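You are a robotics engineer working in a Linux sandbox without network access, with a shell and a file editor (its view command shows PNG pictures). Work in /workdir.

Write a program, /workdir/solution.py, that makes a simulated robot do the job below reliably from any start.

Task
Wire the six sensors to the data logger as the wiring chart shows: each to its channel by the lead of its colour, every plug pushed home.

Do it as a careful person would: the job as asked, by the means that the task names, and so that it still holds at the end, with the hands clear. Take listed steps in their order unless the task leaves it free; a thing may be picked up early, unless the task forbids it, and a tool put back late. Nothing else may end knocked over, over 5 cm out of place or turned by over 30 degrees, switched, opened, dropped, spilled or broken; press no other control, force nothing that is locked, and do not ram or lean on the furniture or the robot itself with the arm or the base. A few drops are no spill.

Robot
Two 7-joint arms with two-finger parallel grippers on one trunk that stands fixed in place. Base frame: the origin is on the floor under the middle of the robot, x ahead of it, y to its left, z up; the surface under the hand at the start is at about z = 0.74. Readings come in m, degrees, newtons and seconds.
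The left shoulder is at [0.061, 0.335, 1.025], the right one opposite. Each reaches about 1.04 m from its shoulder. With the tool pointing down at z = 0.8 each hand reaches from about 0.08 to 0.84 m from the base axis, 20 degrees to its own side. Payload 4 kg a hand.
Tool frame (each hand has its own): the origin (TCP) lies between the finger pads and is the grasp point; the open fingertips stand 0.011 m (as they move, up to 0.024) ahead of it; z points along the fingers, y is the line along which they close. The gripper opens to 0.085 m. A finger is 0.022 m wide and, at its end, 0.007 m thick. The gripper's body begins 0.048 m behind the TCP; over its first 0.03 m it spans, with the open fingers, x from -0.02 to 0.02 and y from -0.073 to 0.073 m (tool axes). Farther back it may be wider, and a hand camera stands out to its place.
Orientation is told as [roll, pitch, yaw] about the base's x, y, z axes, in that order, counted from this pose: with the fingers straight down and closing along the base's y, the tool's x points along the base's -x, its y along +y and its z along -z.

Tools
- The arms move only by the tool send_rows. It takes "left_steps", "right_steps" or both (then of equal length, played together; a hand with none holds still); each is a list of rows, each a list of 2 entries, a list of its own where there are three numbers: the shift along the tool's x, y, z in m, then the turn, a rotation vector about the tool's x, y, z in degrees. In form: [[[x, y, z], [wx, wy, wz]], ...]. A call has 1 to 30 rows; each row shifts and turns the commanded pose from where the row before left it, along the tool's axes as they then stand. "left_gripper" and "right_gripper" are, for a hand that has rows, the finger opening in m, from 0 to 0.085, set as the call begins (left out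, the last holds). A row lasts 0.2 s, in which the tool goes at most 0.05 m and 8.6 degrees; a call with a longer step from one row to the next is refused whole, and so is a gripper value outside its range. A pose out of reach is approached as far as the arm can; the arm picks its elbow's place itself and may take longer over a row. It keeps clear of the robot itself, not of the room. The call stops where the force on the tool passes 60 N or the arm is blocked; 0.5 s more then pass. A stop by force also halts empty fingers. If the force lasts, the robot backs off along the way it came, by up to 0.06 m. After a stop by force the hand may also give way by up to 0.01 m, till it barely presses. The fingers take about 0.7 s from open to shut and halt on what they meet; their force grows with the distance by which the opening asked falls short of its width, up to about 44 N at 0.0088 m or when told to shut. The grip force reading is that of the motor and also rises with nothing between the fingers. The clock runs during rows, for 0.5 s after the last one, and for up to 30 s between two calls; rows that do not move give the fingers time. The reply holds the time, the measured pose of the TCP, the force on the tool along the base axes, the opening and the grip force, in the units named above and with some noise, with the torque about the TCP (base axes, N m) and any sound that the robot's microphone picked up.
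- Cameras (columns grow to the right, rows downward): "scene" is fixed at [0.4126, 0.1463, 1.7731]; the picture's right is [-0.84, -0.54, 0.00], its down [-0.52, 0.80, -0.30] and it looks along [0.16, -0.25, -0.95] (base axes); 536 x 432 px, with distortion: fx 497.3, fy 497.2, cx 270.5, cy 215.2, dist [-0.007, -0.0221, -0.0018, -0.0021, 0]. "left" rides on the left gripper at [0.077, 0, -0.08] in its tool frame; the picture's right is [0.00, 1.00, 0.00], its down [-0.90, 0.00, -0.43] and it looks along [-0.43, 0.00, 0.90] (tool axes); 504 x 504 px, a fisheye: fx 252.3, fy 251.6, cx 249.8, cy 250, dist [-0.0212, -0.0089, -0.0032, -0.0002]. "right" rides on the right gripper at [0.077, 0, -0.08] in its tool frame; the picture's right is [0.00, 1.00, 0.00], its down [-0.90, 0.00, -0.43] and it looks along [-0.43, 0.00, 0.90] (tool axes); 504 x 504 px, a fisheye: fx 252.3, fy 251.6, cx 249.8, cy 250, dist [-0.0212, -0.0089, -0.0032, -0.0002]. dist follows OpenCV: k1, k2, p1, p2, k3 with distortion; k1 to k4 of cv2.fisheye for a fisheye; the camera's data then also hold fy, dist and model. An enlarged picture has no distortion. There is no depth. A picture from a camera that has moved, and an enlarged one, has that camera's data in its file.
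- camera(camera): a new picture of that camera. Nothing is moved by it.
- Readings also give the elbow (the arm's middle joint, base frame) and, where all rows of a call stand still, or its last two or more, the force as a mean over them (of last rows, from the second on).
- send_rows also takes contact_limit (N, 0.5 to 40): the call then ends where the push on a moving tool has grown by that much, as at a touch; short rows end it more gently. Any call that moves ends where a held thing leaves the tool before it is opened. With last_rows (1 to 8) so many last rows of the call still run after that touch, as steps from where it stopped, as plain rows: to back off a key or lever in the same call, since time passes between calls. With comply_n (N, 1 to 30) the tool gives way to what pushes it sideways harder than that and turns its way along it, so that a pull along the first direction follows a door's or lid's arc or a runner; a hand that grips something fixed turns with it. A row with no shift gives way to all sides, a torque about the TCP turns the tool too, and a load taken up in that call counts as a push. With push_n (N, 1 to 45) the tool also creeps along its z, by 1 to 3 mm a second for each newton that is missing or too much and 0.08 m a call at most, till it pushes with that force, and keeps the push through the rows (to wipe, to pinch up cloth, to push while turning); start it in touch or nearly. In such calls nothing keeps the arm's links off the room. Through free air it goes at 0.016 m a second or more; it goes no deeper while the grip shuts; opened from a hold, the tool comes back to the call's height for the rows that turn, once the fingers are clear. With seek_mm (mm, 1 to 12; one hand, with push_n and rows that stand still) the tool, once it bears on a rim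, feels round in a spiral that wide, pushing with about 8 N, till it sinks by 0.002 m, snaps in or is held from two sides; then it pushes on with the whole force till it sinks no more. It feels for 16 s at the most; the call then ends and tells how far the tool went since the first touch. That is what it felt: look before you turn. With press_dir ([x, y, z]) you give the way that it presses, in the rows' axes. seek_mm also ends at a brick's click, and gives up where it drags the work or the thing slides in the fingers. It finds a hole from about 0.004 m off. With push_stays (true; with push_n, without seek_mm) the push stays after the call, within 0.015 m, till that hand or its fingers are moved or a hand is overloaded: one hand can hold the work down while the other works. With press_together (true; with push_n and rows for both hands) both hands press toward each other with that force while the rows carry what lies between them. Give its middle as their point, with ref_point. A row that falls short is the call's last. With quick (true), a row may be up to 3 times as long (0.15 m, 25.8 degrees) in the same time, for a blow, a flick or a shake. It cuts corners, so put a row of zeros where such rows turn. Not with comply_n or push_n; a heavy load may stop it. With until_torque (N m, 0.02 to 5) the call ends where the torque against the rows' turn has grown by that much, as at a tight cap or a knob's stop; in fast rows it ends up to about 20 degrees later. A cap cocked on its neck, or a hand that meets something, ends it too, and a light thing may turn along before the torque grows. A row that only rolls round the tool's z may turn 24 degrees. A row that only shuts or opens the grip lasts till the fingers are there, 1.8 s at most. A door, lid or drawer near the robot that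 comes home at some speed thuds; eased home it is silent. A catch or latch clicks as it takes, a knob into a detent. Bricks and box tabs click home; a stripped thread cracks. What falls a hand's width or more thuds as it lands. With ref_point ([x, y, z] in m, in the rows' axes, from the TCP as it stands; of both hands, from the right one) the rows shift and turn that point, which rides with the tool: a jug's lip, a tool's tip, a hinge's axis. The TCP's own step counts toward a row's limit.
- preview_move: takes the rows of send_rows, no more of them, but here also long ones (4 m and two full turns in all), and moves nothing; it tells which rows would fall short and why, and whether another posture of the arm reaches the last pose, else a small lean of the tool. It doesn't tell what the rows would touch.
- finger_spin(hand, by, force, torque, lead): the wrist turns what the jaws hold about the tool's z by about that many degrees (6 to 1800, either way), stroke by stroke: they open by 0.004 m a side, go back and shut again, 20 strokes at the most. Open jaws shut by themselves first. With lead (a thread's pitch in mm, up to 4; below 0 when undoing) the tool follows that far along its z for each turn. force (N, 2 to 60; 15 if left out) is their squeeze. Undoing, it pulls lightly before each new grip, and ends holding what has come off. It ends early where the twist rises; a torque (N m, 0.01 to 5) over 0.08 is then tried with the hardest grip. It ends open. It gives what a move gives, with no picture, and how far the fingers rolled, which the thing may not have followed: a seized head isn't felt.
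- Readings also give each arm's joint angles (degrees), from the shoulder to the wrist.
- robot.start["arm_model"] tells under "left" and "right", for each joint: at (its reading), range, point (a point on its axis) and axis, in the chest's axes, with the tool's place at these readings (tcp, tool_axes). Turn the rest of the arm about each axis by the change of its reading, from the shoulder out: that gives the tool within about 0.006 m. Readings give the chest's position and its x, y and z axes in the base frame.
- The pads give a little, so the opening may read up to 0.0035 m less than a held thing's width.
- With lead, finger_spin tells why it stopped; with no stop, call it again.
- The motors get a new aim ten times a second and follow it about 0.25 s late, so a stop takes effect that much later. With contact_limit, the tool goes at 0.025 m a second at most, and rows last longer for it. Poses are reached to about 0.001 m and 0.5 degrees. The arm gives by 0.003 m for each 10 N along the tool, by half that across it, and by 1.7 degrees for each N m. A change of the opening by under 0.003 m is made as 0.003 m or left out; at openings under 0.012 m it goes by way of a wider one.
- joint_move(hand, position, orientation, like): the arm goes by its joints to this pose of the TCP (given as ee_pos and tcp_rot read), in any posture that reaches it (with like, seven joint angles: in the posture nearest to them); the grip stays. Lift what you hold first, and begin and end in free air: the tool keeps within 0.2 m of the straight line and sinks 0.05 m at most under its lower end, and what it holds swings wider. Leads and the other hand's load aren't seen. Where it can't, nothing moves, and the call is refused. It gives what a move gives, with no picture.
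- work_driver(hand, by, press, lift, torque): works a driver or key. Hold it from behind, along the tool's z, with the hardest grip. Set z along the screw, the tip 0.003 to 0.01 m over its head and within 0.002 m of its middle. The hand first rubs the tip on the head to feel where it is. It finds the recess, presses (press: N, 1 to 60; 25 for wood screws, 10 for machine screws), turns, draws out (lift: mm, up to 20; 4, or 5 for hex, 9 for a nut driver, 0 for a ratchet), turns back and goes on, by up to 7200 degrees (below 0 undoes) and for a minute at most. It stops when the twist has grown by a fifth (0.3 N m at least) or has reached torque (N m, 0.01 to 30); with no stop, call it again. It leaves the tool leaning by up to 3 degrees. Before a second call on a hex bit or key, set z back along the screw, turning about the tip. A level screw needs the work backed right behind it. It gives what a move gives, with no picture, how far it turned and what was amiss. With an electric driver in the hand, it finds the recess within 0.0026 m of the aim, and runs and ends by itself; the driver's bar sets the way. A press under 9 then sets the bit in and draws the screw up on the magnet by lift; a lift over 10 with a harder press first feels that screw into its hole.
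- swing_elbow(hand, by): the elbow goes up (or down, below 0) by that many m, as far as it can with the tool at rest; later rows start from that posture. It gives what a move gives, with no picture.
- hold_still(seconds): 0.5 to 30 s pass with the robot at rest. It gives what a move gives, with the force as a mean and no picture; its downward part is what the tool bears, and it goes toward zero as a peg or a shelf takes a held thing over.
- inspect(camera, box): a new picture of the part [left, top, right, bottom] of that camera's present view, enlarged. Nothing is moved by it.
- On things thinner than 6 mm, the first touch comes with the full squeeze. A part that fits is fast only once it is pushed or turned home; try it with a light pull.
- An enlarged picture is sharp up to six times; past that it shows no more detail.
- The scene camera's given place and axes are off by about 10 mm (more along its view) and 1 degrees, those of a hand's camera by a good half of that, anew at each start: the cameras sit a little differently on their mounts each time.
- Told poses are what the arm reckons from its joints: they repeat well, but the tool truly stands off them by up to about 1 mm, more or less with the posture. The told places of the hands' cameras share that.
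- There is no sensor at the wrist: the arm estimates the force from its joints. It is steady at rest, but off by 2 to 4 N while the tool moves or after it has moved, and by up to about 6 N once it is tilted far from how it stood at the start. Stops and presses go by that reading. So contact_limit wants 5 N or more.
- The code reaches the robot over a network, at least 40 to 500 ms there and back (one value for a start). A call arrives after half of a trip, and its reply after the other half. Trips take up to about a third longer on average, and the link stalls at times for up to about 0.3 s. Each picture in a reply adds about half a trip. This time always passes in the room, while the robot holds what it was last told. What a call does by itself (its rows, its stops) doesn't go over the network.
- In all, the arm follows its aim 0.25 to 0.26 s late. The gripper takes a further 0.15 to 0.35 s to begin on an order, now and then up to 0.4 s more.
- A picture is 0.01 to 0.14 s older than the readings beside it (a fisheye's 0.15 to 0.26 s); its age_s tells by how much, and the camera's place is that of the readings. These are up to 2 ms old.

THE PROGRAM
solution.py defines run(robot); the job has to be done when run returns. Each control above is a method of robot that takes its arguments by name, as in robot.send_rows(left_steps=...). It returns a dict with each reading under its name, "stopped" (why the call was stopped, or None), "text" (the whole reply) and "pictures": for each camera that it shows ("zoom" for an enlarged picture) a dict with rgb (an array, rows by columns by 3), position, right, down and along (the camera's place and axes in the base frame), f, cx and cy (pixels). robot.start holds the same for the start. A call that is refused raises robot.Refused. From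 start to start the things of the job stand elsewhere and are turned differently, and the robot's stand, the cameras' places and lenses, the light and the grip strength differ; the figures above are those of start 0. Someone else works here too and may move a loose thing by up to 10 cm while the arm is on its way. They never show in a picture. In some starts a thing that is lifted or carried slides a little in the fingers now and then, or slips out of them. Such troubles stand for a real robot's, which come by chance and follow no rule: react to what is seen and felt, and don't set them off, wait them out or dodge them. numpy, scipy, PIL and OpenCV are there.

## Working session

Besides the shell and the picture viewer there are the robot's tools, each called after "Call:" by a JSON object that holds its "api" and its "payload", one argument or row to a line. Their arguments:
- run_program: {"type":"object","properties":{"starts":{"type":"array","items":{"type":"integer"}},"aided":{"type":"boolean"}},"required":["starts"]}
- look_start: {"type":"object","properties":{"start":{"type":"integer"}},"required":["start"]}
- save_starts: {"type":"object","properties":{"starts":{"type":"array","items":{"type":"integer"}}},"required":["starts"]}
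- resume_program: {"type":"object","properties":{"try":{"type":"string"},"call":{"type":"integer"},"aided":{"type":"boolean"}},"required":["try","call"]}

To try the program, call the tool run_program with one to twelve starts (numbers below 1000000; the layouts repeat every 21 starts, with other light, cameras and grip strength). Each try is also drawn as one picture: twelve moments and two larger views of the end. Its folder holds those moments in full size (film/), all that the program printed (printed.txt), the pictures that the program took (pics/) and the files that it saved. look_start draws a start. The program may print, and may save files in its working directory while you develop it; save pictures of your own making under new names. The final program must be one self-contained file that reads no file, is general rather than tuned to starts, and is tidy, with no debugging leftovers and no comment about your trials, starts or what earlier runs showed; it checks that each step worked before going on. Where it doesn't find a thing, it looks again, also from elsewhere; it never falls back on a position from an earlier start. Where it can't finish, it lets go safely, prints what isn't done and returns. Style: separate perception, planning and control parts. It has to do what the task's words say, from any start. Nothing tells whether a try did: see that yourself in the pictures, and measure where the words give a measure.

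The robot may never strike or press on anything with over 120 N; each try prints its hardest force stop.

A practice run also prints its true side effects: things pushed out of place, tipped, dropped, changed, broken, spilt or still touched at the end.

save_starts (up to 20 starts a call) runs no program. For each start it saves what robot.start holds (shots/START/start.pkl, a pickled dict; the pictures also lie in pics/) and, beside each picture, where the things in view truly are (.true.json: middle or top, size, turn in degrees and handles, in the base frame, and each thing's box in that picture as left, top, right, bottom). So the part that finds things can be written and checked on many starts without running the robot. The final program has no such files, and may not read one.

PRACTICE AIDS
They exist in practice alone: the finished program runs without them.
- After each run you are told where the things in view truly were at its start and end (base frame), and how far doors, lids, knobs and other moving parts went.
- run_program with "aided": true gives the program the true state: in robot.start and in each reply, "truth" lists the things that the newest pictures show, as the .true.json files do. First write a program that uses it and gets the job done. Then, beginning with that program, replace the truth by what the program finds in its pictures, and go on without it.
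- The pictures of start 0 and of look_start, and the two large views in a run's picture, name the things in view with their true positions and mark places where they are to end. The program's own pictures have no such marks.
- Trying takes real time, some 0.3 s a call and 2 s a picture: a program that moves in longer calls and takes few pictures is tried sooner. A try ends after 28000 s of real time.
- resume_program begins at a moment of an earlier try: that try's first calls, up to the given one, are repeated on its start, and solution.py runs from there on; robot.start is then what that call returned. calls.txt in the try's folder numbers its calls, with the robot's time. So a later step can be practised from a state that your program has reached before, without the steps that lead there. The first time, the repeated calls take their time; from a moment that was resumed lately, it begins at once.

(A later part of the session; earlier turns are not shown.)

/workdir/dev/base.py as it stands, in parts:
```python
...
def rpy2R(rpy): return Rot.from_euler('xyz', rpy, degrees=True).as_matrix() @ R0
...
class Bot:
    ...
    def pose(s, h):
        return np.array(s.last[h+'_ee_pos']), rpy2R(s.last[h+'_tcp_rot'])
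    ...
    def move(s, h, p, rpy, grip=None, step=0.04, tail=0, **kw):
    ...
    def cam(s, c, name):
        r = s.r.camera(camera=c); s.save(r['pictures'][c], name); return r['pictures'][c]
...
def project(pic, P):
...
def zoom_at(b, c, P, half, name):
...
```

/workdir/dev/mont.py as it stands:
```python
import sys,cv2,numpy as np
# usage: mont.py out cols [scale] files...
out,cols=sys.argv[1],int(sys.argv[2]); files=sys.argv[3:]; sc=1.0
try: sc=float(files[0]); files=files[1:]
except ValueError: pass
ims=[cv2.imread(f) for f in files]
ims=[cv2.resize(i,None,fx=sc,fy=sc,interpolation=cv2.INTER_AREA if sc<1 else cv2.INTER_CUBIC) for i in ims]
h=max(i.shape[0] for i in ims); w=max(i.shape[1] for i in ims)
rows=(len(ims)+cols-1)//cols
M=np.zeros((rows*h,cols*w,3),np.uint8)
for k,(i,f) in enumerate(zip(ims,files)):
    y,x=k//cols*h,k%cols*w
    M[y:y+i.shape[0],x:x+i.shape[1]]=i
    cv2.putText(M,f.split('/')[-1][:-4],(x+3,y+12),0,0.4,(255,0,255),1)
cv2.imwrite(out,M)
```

Call:
{"api": "run_program", "payload": {
  "starts": [0]
}}

```text
start 0: the program ran to its end; ended at 67 s after 47 calls; force stops 0; side effects: none; picture: runs/008_start0/film.png
truly, at the start (base frame, m): red lead middle [0.478, -0.126, 0.744]; red plug middle [0.589, -0.053, 0.747], turned -68.0 degrees; red plug middle [0.605, -0.112, 0.747], turned -73.0 degrees; green lead middle [0.493, 0.236, 0.743]; green plug middle [0.623, 0.239, 0.747], turned -102.0 degrees; green plug middle [0.611, 0.181, 0.747], turned -102.0 degrees; yellow lead middle [0.494, -0.316, 0.743]; yellow plug middle [0.623, -0.295, 0.747], turned -94.0 degrees; yellow plug middle [0.618, -0.356, 0.747], turned -94.0 degrees; blue lead middle [0.487, -0.488, 0.743]; blue plug middle [0.583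, -0.401, 0.747], turned -61.0 degrees; blue plug middle [0.612, -0.453, 0.747], turned -61.0 degrees; white lead middle [0.417, 0.069, 0.743]; white plug middle [0.547, 0.07, 0.747], turned -103.0 degrees; white plug middle [0.534, 0.011, 0.747], turned -103.0 degrees; orange lead middle [0.495, -0.19, 0.744]
truly, at the end (base frame, m): red lead middle [0.478, -0.127, 0.744]; red plug middle [0.589, -0.054, 0.747], turned -67.0 degrees; red plug middle [0.605, -0.114, 0.747], turned -72.0 degrees; green lead middle [0.421, 0.33, 0.743]; green plug middle [0.572, 0.288, 0.747], turned -108.0 degrees; green plug middle [0.461, 0.224, 0.747], turned -120.0 degrees; yellow lead middle [0.537, -0.143, 0.747]; yellow plug middle [0.65, -0.001, 0.747], turned -61.0 degrees; yellow plug middle [0.606, -0.32, 0.747], turned -151.0 degrees; blue lead middle [0.487, -0.488, 0.743]; blue plug middle [0.583, -0.401, 0.747], turned -61.0 degrees; blue plug middle [0.612, -0.453, 0.747], turned -61.0 degrees; white lead middle [0.45, -0.041, 0.744]; white plug middle [0.549, 0.071, 0.747], turned -67.0 degrees; white plug middle [0.589, -0.098, 0.747], turned -92.0 degrees; orange lead middle [0.495, -0.191, 0.744]
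 0.2408 1.067 ] -> [0.535, 0.2406, 1.0668] [-0.2, -15.0, -12.1] F [0.3, 0.8, -0.7] op 0.0139 43.6 None [] t 31.3 4.1
move left [0.5346 0.2408 1.217 ] -> [0.5343, 0.2405, 1.2162] [0.1, -14.8, -11.8] F [1.1, -0.4, 0.0] op 0.0139 43.7 None [] t 33.7 4.0
move left [0.5346 0.2408 1.067 ] -> [0.5354, 0.2408, 1.0677] [0.1, -15.4, -12.3] F [1.6, -0.6, 0.6] op 0.0139 43.5 None [] t 36.0 3.6
move left [0.4146 0.2708 0.917 ] -> [0.4141, 0.2707, 0.9172] [0.1, -15.0, -11.9] F [1.0, 2.1, -0.3] op 0.0139 44.4 None [] t 38.6 4.5
move left [0.5646 0.2908 0.817 ] -> [0.564, 0.2911, 0.8163] [0.0, -14.7, -11.9] F [0.5, 1.7, 0.1] op 0.0139 43.9 None [] t 41.3 4.6
move left [0.5646 0.2908 0.768 ] -> [0.564, 0.2911, 0.7673] [-0.1, -15.3, -12.0] F [1.1, 1.5, 1.1] op 0.0139 43.5 None [] t 42.8 2.2
move left [0.5646 0.2908 0.768 ] -> [0.5653, 0.2901, 0.7691] [0.3, -14.9, -12.1] F [0.3, 1.4, 0.2] op 0.0303 0.0 None [] t 44.5 2.8
move left [0.5646 0.3408 1.067 ] -> [0.565, 0.3422, 1.0667] [-0.4, 0.1, -0.2] F [1.3, 0.9, -0.4] op 0.0303 0.2 None [] t 46.8 1.7
move left [0.45 0.35 1.05] -> [0.4501, 0.349, 1.05] [0.1, -0.2, 0.4] F [1.4, 0.2, 0.7] op 0.0303 0.0 None [] t 48.4 0.8
move right [ 0.55 -0.25  0.9 ] -> [0.5499, -0.2498, 0.9003] [-0.2, -14.8, 0.2] F [-0.7, -0.4, 0.5] op 0.0853 0.1 None [] t 51.4 1.7
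move right [ 0.6145 -0.2944  0.817 ] -> [0.6147, -0.2945, 0.8164] [0.4, -14.9, -4.1] F [1.3, 0.0, 0.4] op 0.0299 0.0 None [] t 52.9 1.1
move right [ 0.6145 -0.2944  0.767 ] -> [0.6143, -0.2943, 0.7667] [-0.1, -15.3, -3.9] F [-0.4, -0.9, 0.4] op 0.0299 0.0 None [] t 54.3 0.8
move right [ 0.6145 -0.2944  0.767 ] -> [0.6148, -0.294, 0.7673] [0.0, -14.9, -4.2] F [0.2, -1.2, -0.1] op 0.0139 43.6 None [] t 55.8 1.3
move right [ 0.6045 -0.2944  0.827 ] -> [0.6043, -0.2947, 0.8275] [0.0, -14.8, -4.3] F [0.0, -1.3, -0.3] op 0.0139 43.7 None [] t 56.8 1.6
move right [0.6  0.   0.83] -> [0.5991, -0.0002, 0.8292] [0.0, -15.4, 0.3] F [-0.1, -0.4, 0.2] op 0.0139 44.1 None [] t 59.5 7.4
move right [0.64  0.    0.768] -> [0.6386, 0.0007, 0.7676] [0.1, -14.5, 0.0] F [-1.0, 0.0, -0.3] op 0.0139 43.4 None [] t 60.9 5.1
move right [0.64  0.    0.768] -> [0.6405, -0.0003, 0.7687] [-0.1, -15.1, -0.1] F [-0.1, 0.1, -0.1] op 0.0303 0.0 None [] t 62.2 2.6
move right [0.62 0.   0.85] -> [0.6199, -0.0001, 0.8497] [0.0, -15.2, 0.0] F [-0.1, -0.1, -0.7] op 0.0303 0.1 None [] t 63.4 1.2
move right [ 0.52 -0.15  1.08] -> [0.5206, -0.15, 1.0798] [0.0, 10.0, 0.4] F [0.1, -1.1, -0.3] op 0.0303 0.1 None [] t 66.4 1.6
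```

```bash
cd /workdir/runs/008_start0; python3 ../../dev/mont.py ../../tmp/a.png 2 e0.png e1.png e2.png e3.png e4.png;  python3 ../../dev/mont.py ../../tmp/b.png 4 0.8 h?.png
```

```text
(no output)
```

View /workdir/tmp/a.png

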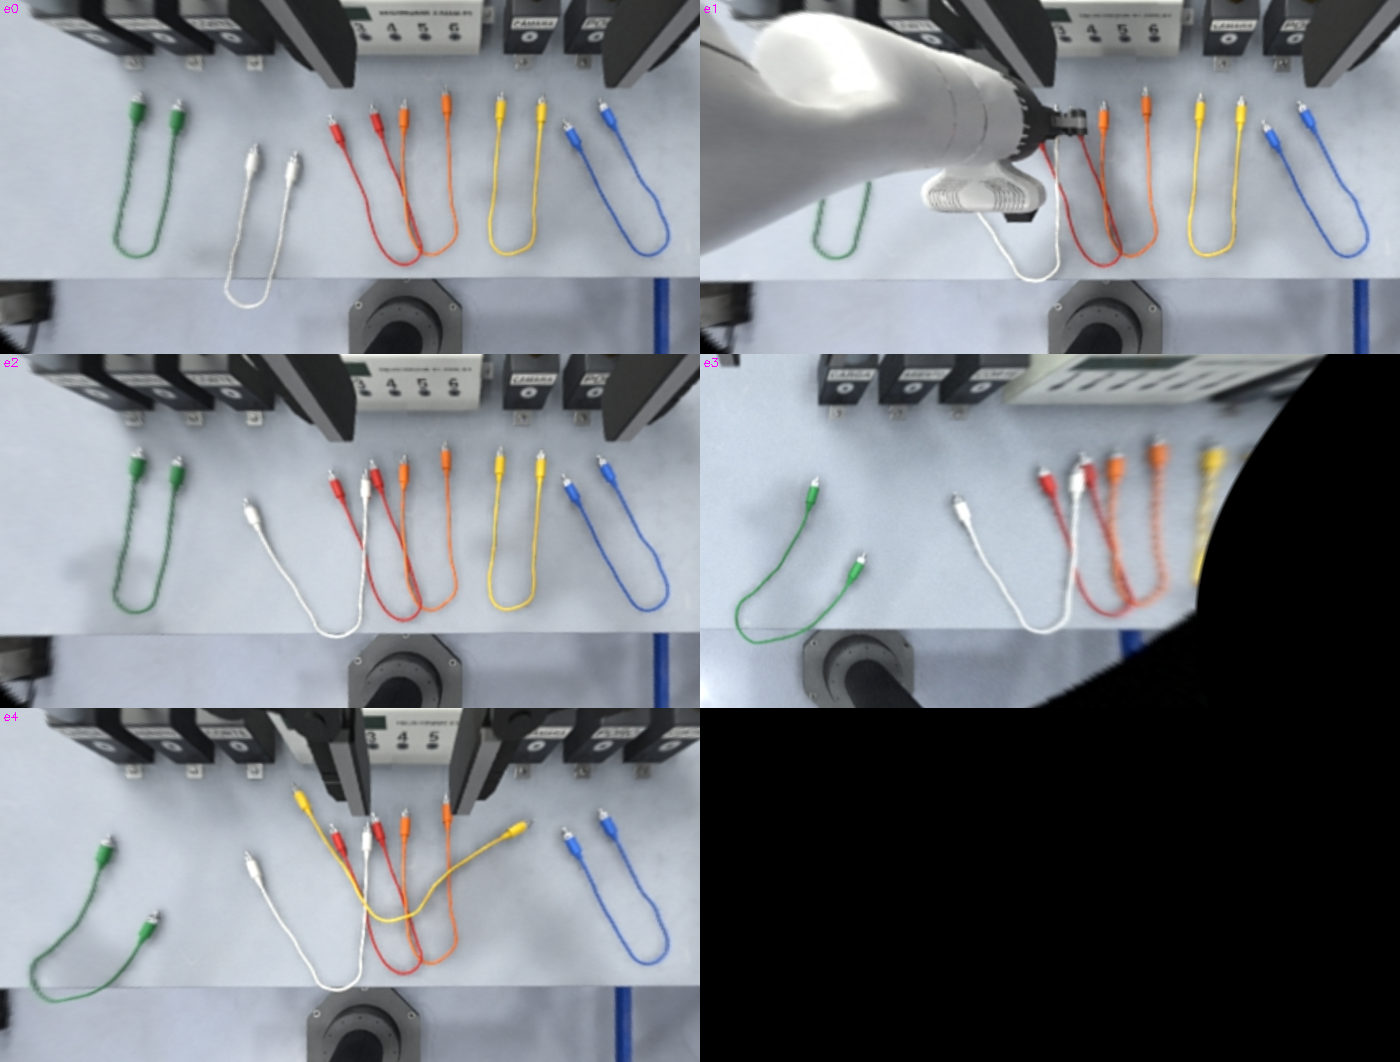

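View /workdir/tmp/b.png

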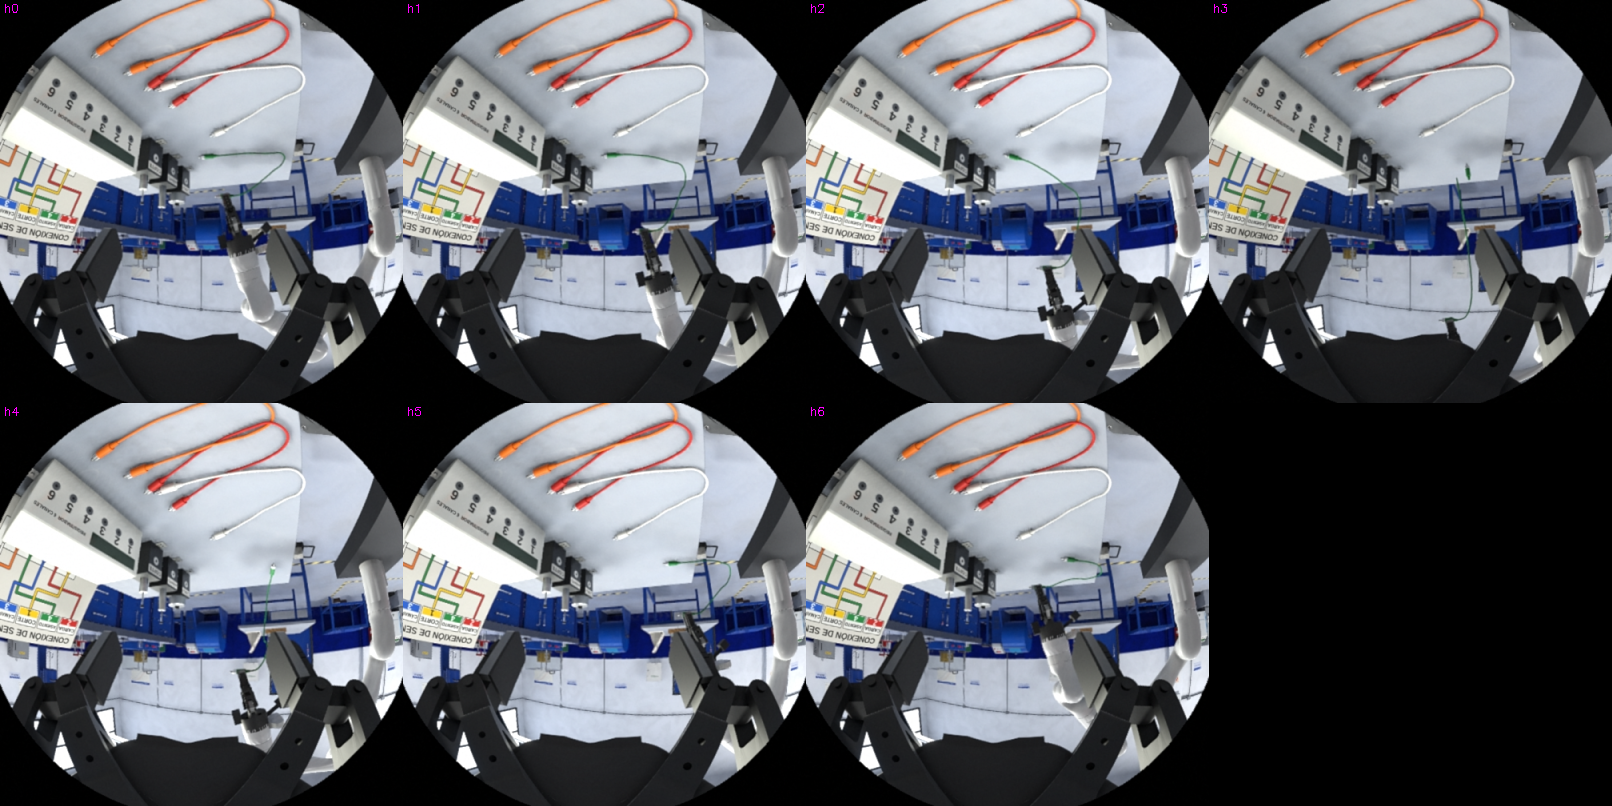

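```bash
cd /workdir; cat dev/base.py > solution.py; cat >> solution.py <<'EOF'
def run(robot):
    b = Bot(robot); h='right'
    b.last=robot.hold_still(seconds=0.5)
    off=np.array([0,0,0.0207])
    R1=rpy2R([0,-15,0]); axt=R1.T@np.array([1.,0,0]); tipt=off+axt*0.0302
    S=np.array([0.706,-0.3297,0.7846])
    import builtins
    def go(p,R,**kw):
        rows=b.rows(h,p,R,kw.pop('step',0.02))+[[[0,0,0],[0,0,0]]]*kw.pop('tail',0)
        b.last=robot.send_rows(right_steps=rows,**kw); return b.last
    def tip():
        p,R=b.pose(h); return np.round((p+R@tipt-S)*1000,1)
    def say(n):
        l=b.last; print('   ',n,tip(),l['right_tcp_rot'],l['right_force'],l.get('heard'),(l['stopped'] or '')[:60],l['time_s'])
    for dy,dz,dp,dyaw,seek in [(0,0,0,0,0),(0.0015,0,0,0,0),(0.0025,0,0,0,0),(0,-0.0025,0,0,0),(0,0.0025,0,0,0),(0.0035,0,0,0,0),(0,0,5,0,0),(0,0,-6,0,0),(0,0,-12,0,0),(0,0,0,8,0),(0.0035,0.001,0,0,1)]:
        print(dy,dz,dp,dyaw)
        R=rpy2R([0,-15+dp,dyaw]); T=S+[0,dy,dz]-R@tipt
        go(T+[-0.004,0,0],R,tail=1); go(T+[-0.003,0,0],R,tail=1); say('pre')
        if seek:
            l=b.last=robot.send_rows(right_steps=[[[0,0,0],[0,0,0]]]*5,push_n=22,seek_mm=5,press_dir=(R.T@[1,0,0]).tolist()); say('seek'); print({k:v for k,v in l.items() if not k.startswith(('left','right','chest','text'))})
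        else:
            go(T+[0.022,0,0],R,step=0.002,contact_limit=20); say('push')
        p,R=b.pose(h)
        go(p+[-0.022,0,0],R,step=0.002,contact_limit=35); say('pull')
        if b.last['stopped']: 
            p,R=b.pose(h); go(p+[-0.022,0,0],R,step=0.002); say('pull2')
        robot.inspect(camera='right',box=[200,265,300,365])
EOF
```

```text
(no output)
```

Call:
{"api": "resume_program", "payload": {
  "try": "005_start0",
  "call": 19
}}

```text
start 0: the program ran to its end; ended at 126 s after 56 calls; force stops 0; side effects: none; picture: runs/009_start0/film.png
truly, at the start (base frame, m): red lead middle [0.478, -0.126, 0.744]; red plug middle [0.589, -0.053, 0.747], turned -68.0 degrees; red plug middle [0.605, -0.112, 0.747], turned -73.0 degrees; green lead middle [0.493, 0.236, 0.743]; green plug middle [0.623, 0.239, 0.747], turned -102.0 degrees; green plug middle [0.611, 0.181, 0.747], turned -102.0 degrees; yellow lead middle [0.494, -0.316, 0.743]; yellow plug middle [0.623, -0.295, 0.747], turned -94.0 degrees; yellow plug middle [0.618, -0.356, 0.747], turned -94.0 degrees; blue lead middle [0.487, -0.488, 0.743]; blue plug middle [0.583, -0.401, 0.747], turned -61.0 degrees; blue plug middle [0.612, -0.453, 0.747], turned -61.0 degrees; white lead middle [0.417, 0.069, 0.743]; white plug middle [0.547, 0.07, 0.747], turned -103.0 degrees; white plug middle [0.534, 0.011, 0.747], turned -103.0 degrees; orange lead middle [0.495, -0.19, 0.744]
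truly, at the end (base frame, m): red lead middle [0.478, -0.126, 0.744]; red plug middle [0.589, -0.053, 0.747], turned -68.0 degrees; red plug middle [0.605, -0.112, 0.747], turned -73.0 degrees; green lead middle [0.493, 0.236, 0.743]; green plug middle [0.611, 0.181, 0.747], turned -102.0 degrees; yellow lead middle [0.494, -0.316, 0.743]; yellow plug middle [0.623, -0.295, 0.747], turned -94.0 degrees; yellow plug middle [0.618, -0.356, 0.747], turned -94.0 degrees; blue lead middle [0.542, -0.354, 0.744]; blue plug middle [0.682, -0.329, 0.773], turned -92.0 degrees; blue plug middle [0.629, -0.458, 0.747], turned -119.0 degrees; white lead middle [0.417, 0.069, 0.743]; white plug middle [0.547, 0.07, 0.747], turned -103.0 degrees; white plug middle [0.534, 0.011, 0.747], turned -103.0 degrees; orange lead middle [0.495, -0.19, 0.744]; orange plug middle [0.611, -0.153, 0.747], turned -93.0 degrees
d): the force on the tool changed 63.2
    pull [-23.   -0.3  -1.6] [-0.1, -14.9, 0.2] [0.4, -0.1, -0.8] None  66.3
0 0.0025 0 0
    pre [-2.9 -1.1  2.4] [-0.1, -14.8, -0.3] [-1.1, 1.4, 1.1] None  68.6
    push [-0.1 -0.5  2. ] [0.0, -14.6, 0.0] [-1.4, 0.3, -0.3] None stopped in row 8 (right hand): the force on the tool changed 70.9
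    pull [-21.6  -0.1   2.8] [-0.1, -15.3, 0.0] [1.2, 0.8, -1.3] None  73.9
0.0035 0 0 0
    pre [-3.2  3.1  0.4] [-0.1, -15.3, 0.0] [-2.5, -0.6, 0.4] None  76.3
    push [0.3 3.4 0.4] [0.1, -14.7, 0.0] [-0.2, -0.7, -0.3] None stopped in row 8 (right hand): the force on the tool changed 78.5
    pull [-21.9   3.1   0.4] [0.1, -14.7, 0.0] [0.9, -2.0, 0.6] None  81.6
0 0 5 0
    pre [-3.3 -0.3 -0.8] [-0.2, -9.9, 0.0] [-0.8, 0.1, 0.3] None  84.1
    push [-0.1  0.3 -0.6] [0.0, -9.3, 0.2] [-2.9, -0.3, 0.4] None stopped in row 7 (right hand): the force on the tool changed 86.2
    pull [-21.5  -0.1   0.1] [-0.1, -10.0, 0.1] [1.1, 0.4, -1.2] None  89.2
0 0 -6 0
    pre [-3.   0.  -0.6] [-0.2, -21.1, 0.0] [0.1, 0.6, -0.6] None  91.7
    push [ 2.7  0.2 -3.3] [-0.3, -19.9, 0.1] [-1.1, 1.1, -1.4] None stopped in row 10 (right hand): the force on the tool change 94.4
    pull [-18.6   0.1  -3.8] [-0.3, -19.9, 0.1] [-0.8, 0.0, -0.2] None  97.5
0 0 -12 0
    pre [-2.6 -0.3 -0.4] [0.0, -26.8, -0.1] [-0.3, 0.0, -0.4] None  100.0
    push [ 2.4  0.1 -1.2] [0.0, -26.8, 0.0] [-4.1, -0.4, 0.0] None stopped in row 10 (right hand): the force on the tool change 102.7
    pull [-18.3   0.1  -0.1] [0.2, -27.3, 0.0] [-0.3, 1.5, -1.1] None  105.8
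0 0 0 8
    pre [-3.7 -0.4 -0.9] [-0.3, -14.8, 8.1] [-0.2, 0.2, -0.3] None  108.6
    push [ 2.7  0.6 -0.7] [0.2, -14.4, 7.9] [-2.0, 1.5, 0.3] None stopped in row 10 (right hand): the force on the tool change 111.2
    pull [-19.1  -0.4   0.6] [-0.1, -15.1, 8.0] [0.2, 0.1, -1.0] None  114.3
0.0035 0.001 0 0
    pre [-2.8  4.3  0.8] [0.1, -14.9, 0.0] [-0.6, 0.6, -1.8] None  116.8
    seek [15.3 -1.7  6.8] [0.5, -12.8, 0.3] [-0.3, -0.2, 0.3] None stopped in row 5 (right hand): the held thing left the tool; 122.9
{'stopped': 'stopped in row 5 (right hand): the held thing left the tool; the commanded pose is now the measured one', 'time_s': 122.9, 'the right tool went since the first touch': [0.0159, -0.0059, 0.0077], 'stopped in row 5 (right hand)': 'the held thing left the tool; the commanded pose is now the measured one', 'pictures': {}}
    pull [-6.4 -1.8  7.2] [0.5, -12.9, 0.3] [0.7, -0.7, -0.5] None  125.9
```

```bash
cd /workdir/runs/009_start0; cat printed.txt | cut -c1-400; python3 ../../dev/mont.py ../../tmp/a.png 6 0.5 pics/*zoom.png
```

```text
0 0 0 0
    pre [-3.1  0.   0.2] [0.4, -15.0, -0.1] [0.1, 1.0, 0.9] None  35.7
    push [ 8.6 -0.1 -0.1] [-0.3, -14.7, 0.1] [-1.2, 1.2, 0.9] snap stopped in row 12 (right hand): the force on the tool change 38.7
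    pull [-13.3   0.1   0.6] [0.0, -15.1, 0.1] [-0.9, 0.0, -0.7] pop  41.7
0.0015 0 0 0
    pre [-2.4  2.   0.7] [0.0, -15.1, 0.1] [-0.2, 0.7, -1.2] None  44.1
    push [8.3 0.3 0.1] [-0.2, -14.1, 0.1] [-4.6, -1.8, 0.4] snap stopped in row 12 (right hand): the force on the tool change 47.2
    pull [-12.5   0.9  -0.1] [-0.1, -14.8, -0.1] [0.9, -0.3, -1.3] pop  50.2
0.0025 0 0 0
    pre [-2.8  2.9  0. ] [0.3, -15.2, 0.1] [0.3, 0.1, -0.5] None  52.5
    push [ 8.4 -0.   0.6] [-0.6, -14.6, -0.2] [-3.5, -2.3, 1.8] snap stopped in row 12 (right hand): the force on the tool change 55.6
    pull [-12.9   2.9   0. ] [-0.3, -15.0, 0.2] [-0.1, -0.7, -0.1] pop  58.6
0 -0.0025 0 0
    pre [-3.2 -0.3 -2.2] [0.0, -15.4, 0.2] [0.0, 0.0, -0.4] None  60.9
    push [-0.1  0.2 -2.8] [-0.1, -14.9, 0.2] [-0.3, -0.7, 2.1] None stopped in row 8 (right hand): the force on the tool changed 63.2
    pull [-23.   -0.3  -1.6] [-0.1, -14.9, 0.2] [0.4, -0.1, -0.8] None  66.3
0 0.0025 0 0
    pre [-2.9 -1.1  2.4] [-0.1, -14.8, -0.3] [-1.1, 1.4, 1.1] None  68.6
    push [-0.1 -0.5  2. ] [0.0, -14.6, 0.0] [-1.4, 0.3, -0.3] None stopped in row 8 (right hand): the force on the tool changed 70.9
    pull [-21.6  -0.1   2.8] [-0.1, -15.3, 0.0] [1.2, 0.8, -1.3] None  73.9
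0.0035 0 0 0
    pre [-3.2  3.1  0.4] [-0.1, -15.3, 0.0] [-2.5, -0.6, 0.4] None  76.3
    push [0.3 3.4 0.4] [0.1, -14.7, 0.0] [-0.2, -0.7, -0.3] None stopped in row 8 (right hand): the force on the tool changed 78.5
    pull [-21.9   3.1   0.4] [0.1, -14.7, 0.0] [0.9, -2.0, 0.6] None  81.6
0 0 5 0
    pre [-3.3 -0.3 -0.8] [-0.2, -9.9, 0.0] [-0.8, 0.1, 0.3] None  84.1
    push [-0.1  0.3 -0.6] [0.0, -9.3, 0.2] [-2.9, -0.3, 0.4] None stopped in row 7 (right hand): the force on the tool changed 86.2
    pull [-21.5  -0.1   0.1] [-0.1, -10.0, 0.1] [1.1, 0.4, -1.2] None  89.2
0 0 -6 0
    pre [-3.   0.  -0.6] [-0.2, -21.1, 0.0] [0.1, 0.6, -0.6] None  91.7
    push [ 2.7  0.2 -3.3] [-0.3, -19.9, 0.1] [-1.1, 1.1, -1.4] None stopped in row 10 (right hand): the force on the tool change 94.4
    pull [-18.6   0.1  -3.8] [-0.3, -19.9, 0.1] [-0.8, 0.0, -0.2] None  97.5
0 0 -12 0
    pre [-2.6 -0.3 -0.4] [0.0, -26.8, -0.1] [-0.3, 0.0, -0.4] None  100.0
    push [ 2.4  0.1 -1.2] [0.0, -26.8, 0.0] [-4.1, -0.4, 0.0] None stopped in row 10 (right hand): the force on the tool change 102.7
    pull [-18.3   0.1  -0.1] [0.2, -27.3, 0.0] [-0.3, 1.5, -1.1] None  105.8
0 0 0 8
    pre [-3.7 -0.4 -0.9] [-0.3, -14.8, 8.1] [-0.2, 0.2, -0.3] None  108.6
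    push [ 2.7  0.6 -0.7] [0.2, -14.4, 7.9] [-2.0, 1.5, 0.3] None stopped in row 10 (right hand): the force on the tool change 111.2
    pull [-19.1  -0.4   0.6] [-0.1, -15.1, 8.0] [0.2, 0.1, -1.0] None  114.3
0.0035 0.001 0 0
    pre [-2.8  4.3  0.8] [0.1, -14.9, 0.0] [-0.6, 0.6, -1.8] None  116.8
    seek [15.3 -1.7  6.8] [0.5, -12.8, 0.3] [-0.3, -0.2, 0.3] None stopped in row 5 (right hand): the held thing left the tool; 122.9
{'stopped': 'stopped in row 5 (right hand): the held thing left the tool; the commanded pose is now the measured one', 'time_s': 122.9, 'the right tool went since the first touch': [0.0159, -0.0059, 0.0077], 'stopped in row 5 (right hand)': 'the held thing left the tool; the commanded pose is now the measured one', 'pictures': {}}
    pull [-6.4 -1.8  7.2] [0.5, -12.9, 0.3] [0.7, -0.7, -0.5] None  125.9
```

View /workdir/tmp/a.png

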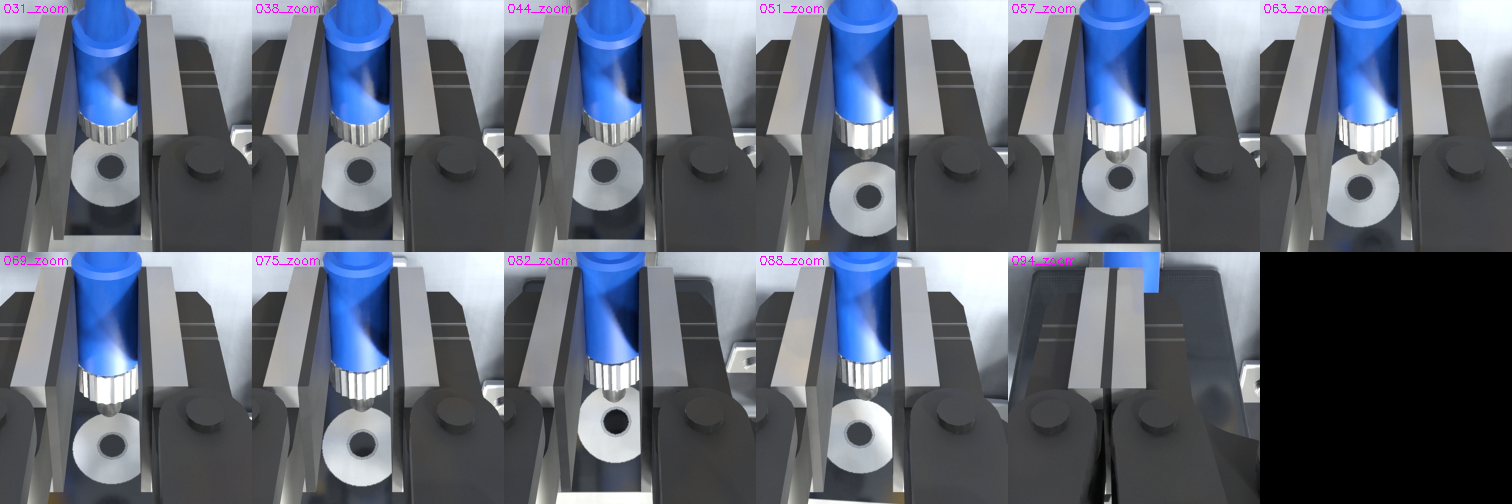

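```bash
cd /workdir; cat dev/base.py > solution.py; cat >> solution.py <<'EOF'
def run(robot):
    b = Bot(robot)
    b.move('right', [0.55,-0.25,0.88],[0,0,0],tail=2,grip=0.014)
    r=robot.joint_move(hand='left',position=[0.55,0.02,0.93],orientation=[0,-64,-90]); b.last=r
    z=zoom_at(b,'left',[0.54,-0.25,0.97],70,'a'); 
    b.move('right', [0.55,-0.25,0.88],[0,0,-90],tail=2,grip=0.03)
    z=zoom_at(b,'left',[0.55,-0.25,0.97],70,'b'); 
    b.move('right', [0.45,-0.45,1.05],[0,0,-20],tail=2,grip=0.085)
    b.move('left', [0.70,0.44,0.93],[0,-55,-90],tail=2)
    z=zoom_at(b,'left',[0.73,0.2,0.85],110,'c'); 
    b.move('left', [0.5,0.4,1.05],[0,-20,-90],tail=2)
    b.move('right', [0.68,-0.68,0.95],[0,-40,0],tail=2)
    b.move('right', [0.55,-0.13,0.95],[0,-60,0],tail=2)
    b.cam('right','d')
    z=zoom_at(b,'right',[0.9,-0.13,0.95],110,'e'); 
EOF
```

```text
(no output)
```

Call:
{"api": "run_program", "payload": {
  "starts": [0]
}}

```text
start 0: the program ran to its end; ended at 35 s after 13 calls; force stops 0; side effects: none; picture: runs/010_start0/film.png
truly, at the start (base frame, m): red lead middle [0.478, -0.126, 0.744]; red plug middle [0.589, -0.053, 0.747], turned -68.0 degrees; red plug middle [0.605, -0.112, 0.747], turned -73.0 degrees; green lead middle [0.493, 0.236, 0.743]; green plug middle [0.623, 0.239, 0.747], turned -102.0 degrees; green plug middle [0.611, 0.181, 0.747], turned -102.0 degrees; yellow lead middle [0.494, -0.316, 0.743]; yellow plug middle [0.623, -0.295, 0.747], turned -94.0 degrees; yellow plug middle [0.618, -0.356, 0.747], turned -94.0 degrees; blue lead middle [0.487, -0.488, 0.743]; blue plug middle [0.583, -0.401, 0.747], turned -61.0 degrees; blue plug middle [0.612, -0.453, 0.747], turned -61.0 degrees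; white lead middle [0.417, 0.069, 0.743]; white plug middle [0.547, 0.07, 0.747], turned -103.0 degrees; white plug middle [0.534, 0.011, 0.747], turned -103.0 degrees; orange lead middle [0.495, -0.19, 0.744]
truly, at the end (base frame, m): red lead middle [0.478, -0.126, 0.744]; red plug middle [0.589, -0.053, 0.747], turned -68.0 degrees; red plug middle [0.605, -0.112, 0.747], turned -73.0 degrees; green lead middle [0.493, 0.236, 0.743]; green plug middle [0.623, 0.239, 0.747], turned -102.0 degrees; green plug middle [0.611, 0.181, 0.747], turned -102.0 degrees; yellow lead middle [0.494, -0.316, 0.743]; yellow plug middle [0.623, -0.295, 0.747], turned -94.0 degrees; yellow plug middle [0.618, -0.356, 0.747], turned -94.0 degrees; blue lead middle [0.487, -0.488, 0.743]; blue plug middle [0.583, -0.401, 0.747], turned -61.0 degrees; blue plug middle [0.612, -0.453, 0.747], turned -61.0 degrees; white lead middle [0.417, 0.069, 0.743]; white plug middle [0.547, 0.07, 0.747], turned -103.0 degrees; white plug middle [0.534, 0.011, 0.747], turned -103.0 degrees; orange lead middle [0.495, -0.19, 0.744]
move right [ 0.55 -0.25  0.88] -> [0.5499, -0.2505, 0.8799] [0.2, 0.1, -0.1] F [0.9, -1.1, 0.3] op 0.0136 0.0 None [] t 2.6 1.5
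a [174. 231. 314. 371.] 805.5 278.0 67.4 [-0.0028 -1.     -0.0068] [-0.0028 -0.9999 -0.0057]
move right [ 0.55 -0.25  0.88] -> [0.55, -0.2506, 0.8807] [-0.1, -0.2, -89.8] F [-0.1, 0.3, 0.4] op 0.0303 0.1 None [] t 16.6 2.4
b [181. 231. 321. 371.] 806.9 251.2 68.2 [-0.003  -1.     -0.0069] [-0.0029 -0.9999 -0.0057]
move right [ 0.45 -0.45  1.05] -> [0.4482, -0.4492, 1.0493] [0.1, -0.5, -20.1] F [-0.2, 1.0, 0.6] op 0.0853 0.0 None [] t 19.9 1.9
move left [0.7  0.44 0.93] -> [0.6967, 0.4384, 0.9298] [-0.1, -54.8, -89.4] F [0.9, -0.3, 1.3] op 0.0853 0.1 None [] t 24.6 3.0
c [162. 137. 382. 357.] 476.5 196.5 259.9 [ 0.0089 -0.9857 -0.1686] [ 0.0087 -0.9858 -0.1673]
move left [0.5  0.4  1.05] -> [0.5018, 0.4035, 1.0521] [-0.2, -20.0, -90.3] F [1.4, 0.3, 0.4] op 0.0853 0.1 None [] t 27.6 1.8
move right [ 0.68 -0.68  0.95] -> [0.6799, -0.6804, 0.9484] [0.1, -39.6, 0.0] F [-0.2, 0.1, 0.8] op 0.0853 0.1 None [] t 30.5 2.2
move right [ 0.55 -0.13  0.95] -> [0.5506, -0.1293, 0.9499] [-0.2, -60.2, 0.2] F [-0.8, -1.0, -0.4] op 0.0853 0.1 None [] t 34.8 2.9
e [139. 173. 359. 393.] 465.8 254.1 167.0 [ 9.972e-01  5.000e-04 -7.480e-02] [ 9.972e-01  3.000e-04 -7.370e-02]
```

```bash
cd /workdir/runs/010_start0; cat > /tmp/g.py <<'EOF'
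import sys; sys.path.insert(0,'/workdir/dev')
from base import *
def side(n,y,x0,x1,z0,z1,o):
    pic=pickle.load(open(n+'.pkl','rb')); res=0.0005
    X,Z=np.meshgrid(np.arange(x0,x1,res),np.arange(z1,z0,-res)); q=project(pic,np.stack([X,0*X+y,Z],-1)).astype(np.float32)
    im=cv2.remap(pic['rgb'],q[...,0],q[...,1],cv2.INTER_LINEAR)[:,:,::-1].copy()
    for k in range(-20,20):
        c=int((o[0]+k*0.02-x0)/res); cv2.line(im,(c,0),(c,2000),(0,255,255) if k==0 else (0,140,0),1)
        c=int((z1-o[1]-k*0.02)/res); cv2.line(im,(0,c),(2000,c),(0,255,255) if k==0 else (0,140,0),1)
    cv2.imwrite(n+'_r.png',im)
side('a',-0.25,0.42,0.67,0.84,1.09,(0.55,0.88)); side('b',-0.25,0.42,0.67,0.84,1.09,(0.55,0.88)); side('c',0.16,0.6,0.85,0.72,0.97,(0.706,0.74))
EOF
python3 /tmp/g.py; python3 ../../dev/mont.py ../../tmp/a.png 3 a_r.png b_r.png c_r.png d.png e.png c.png
```

```text
(no output)
```

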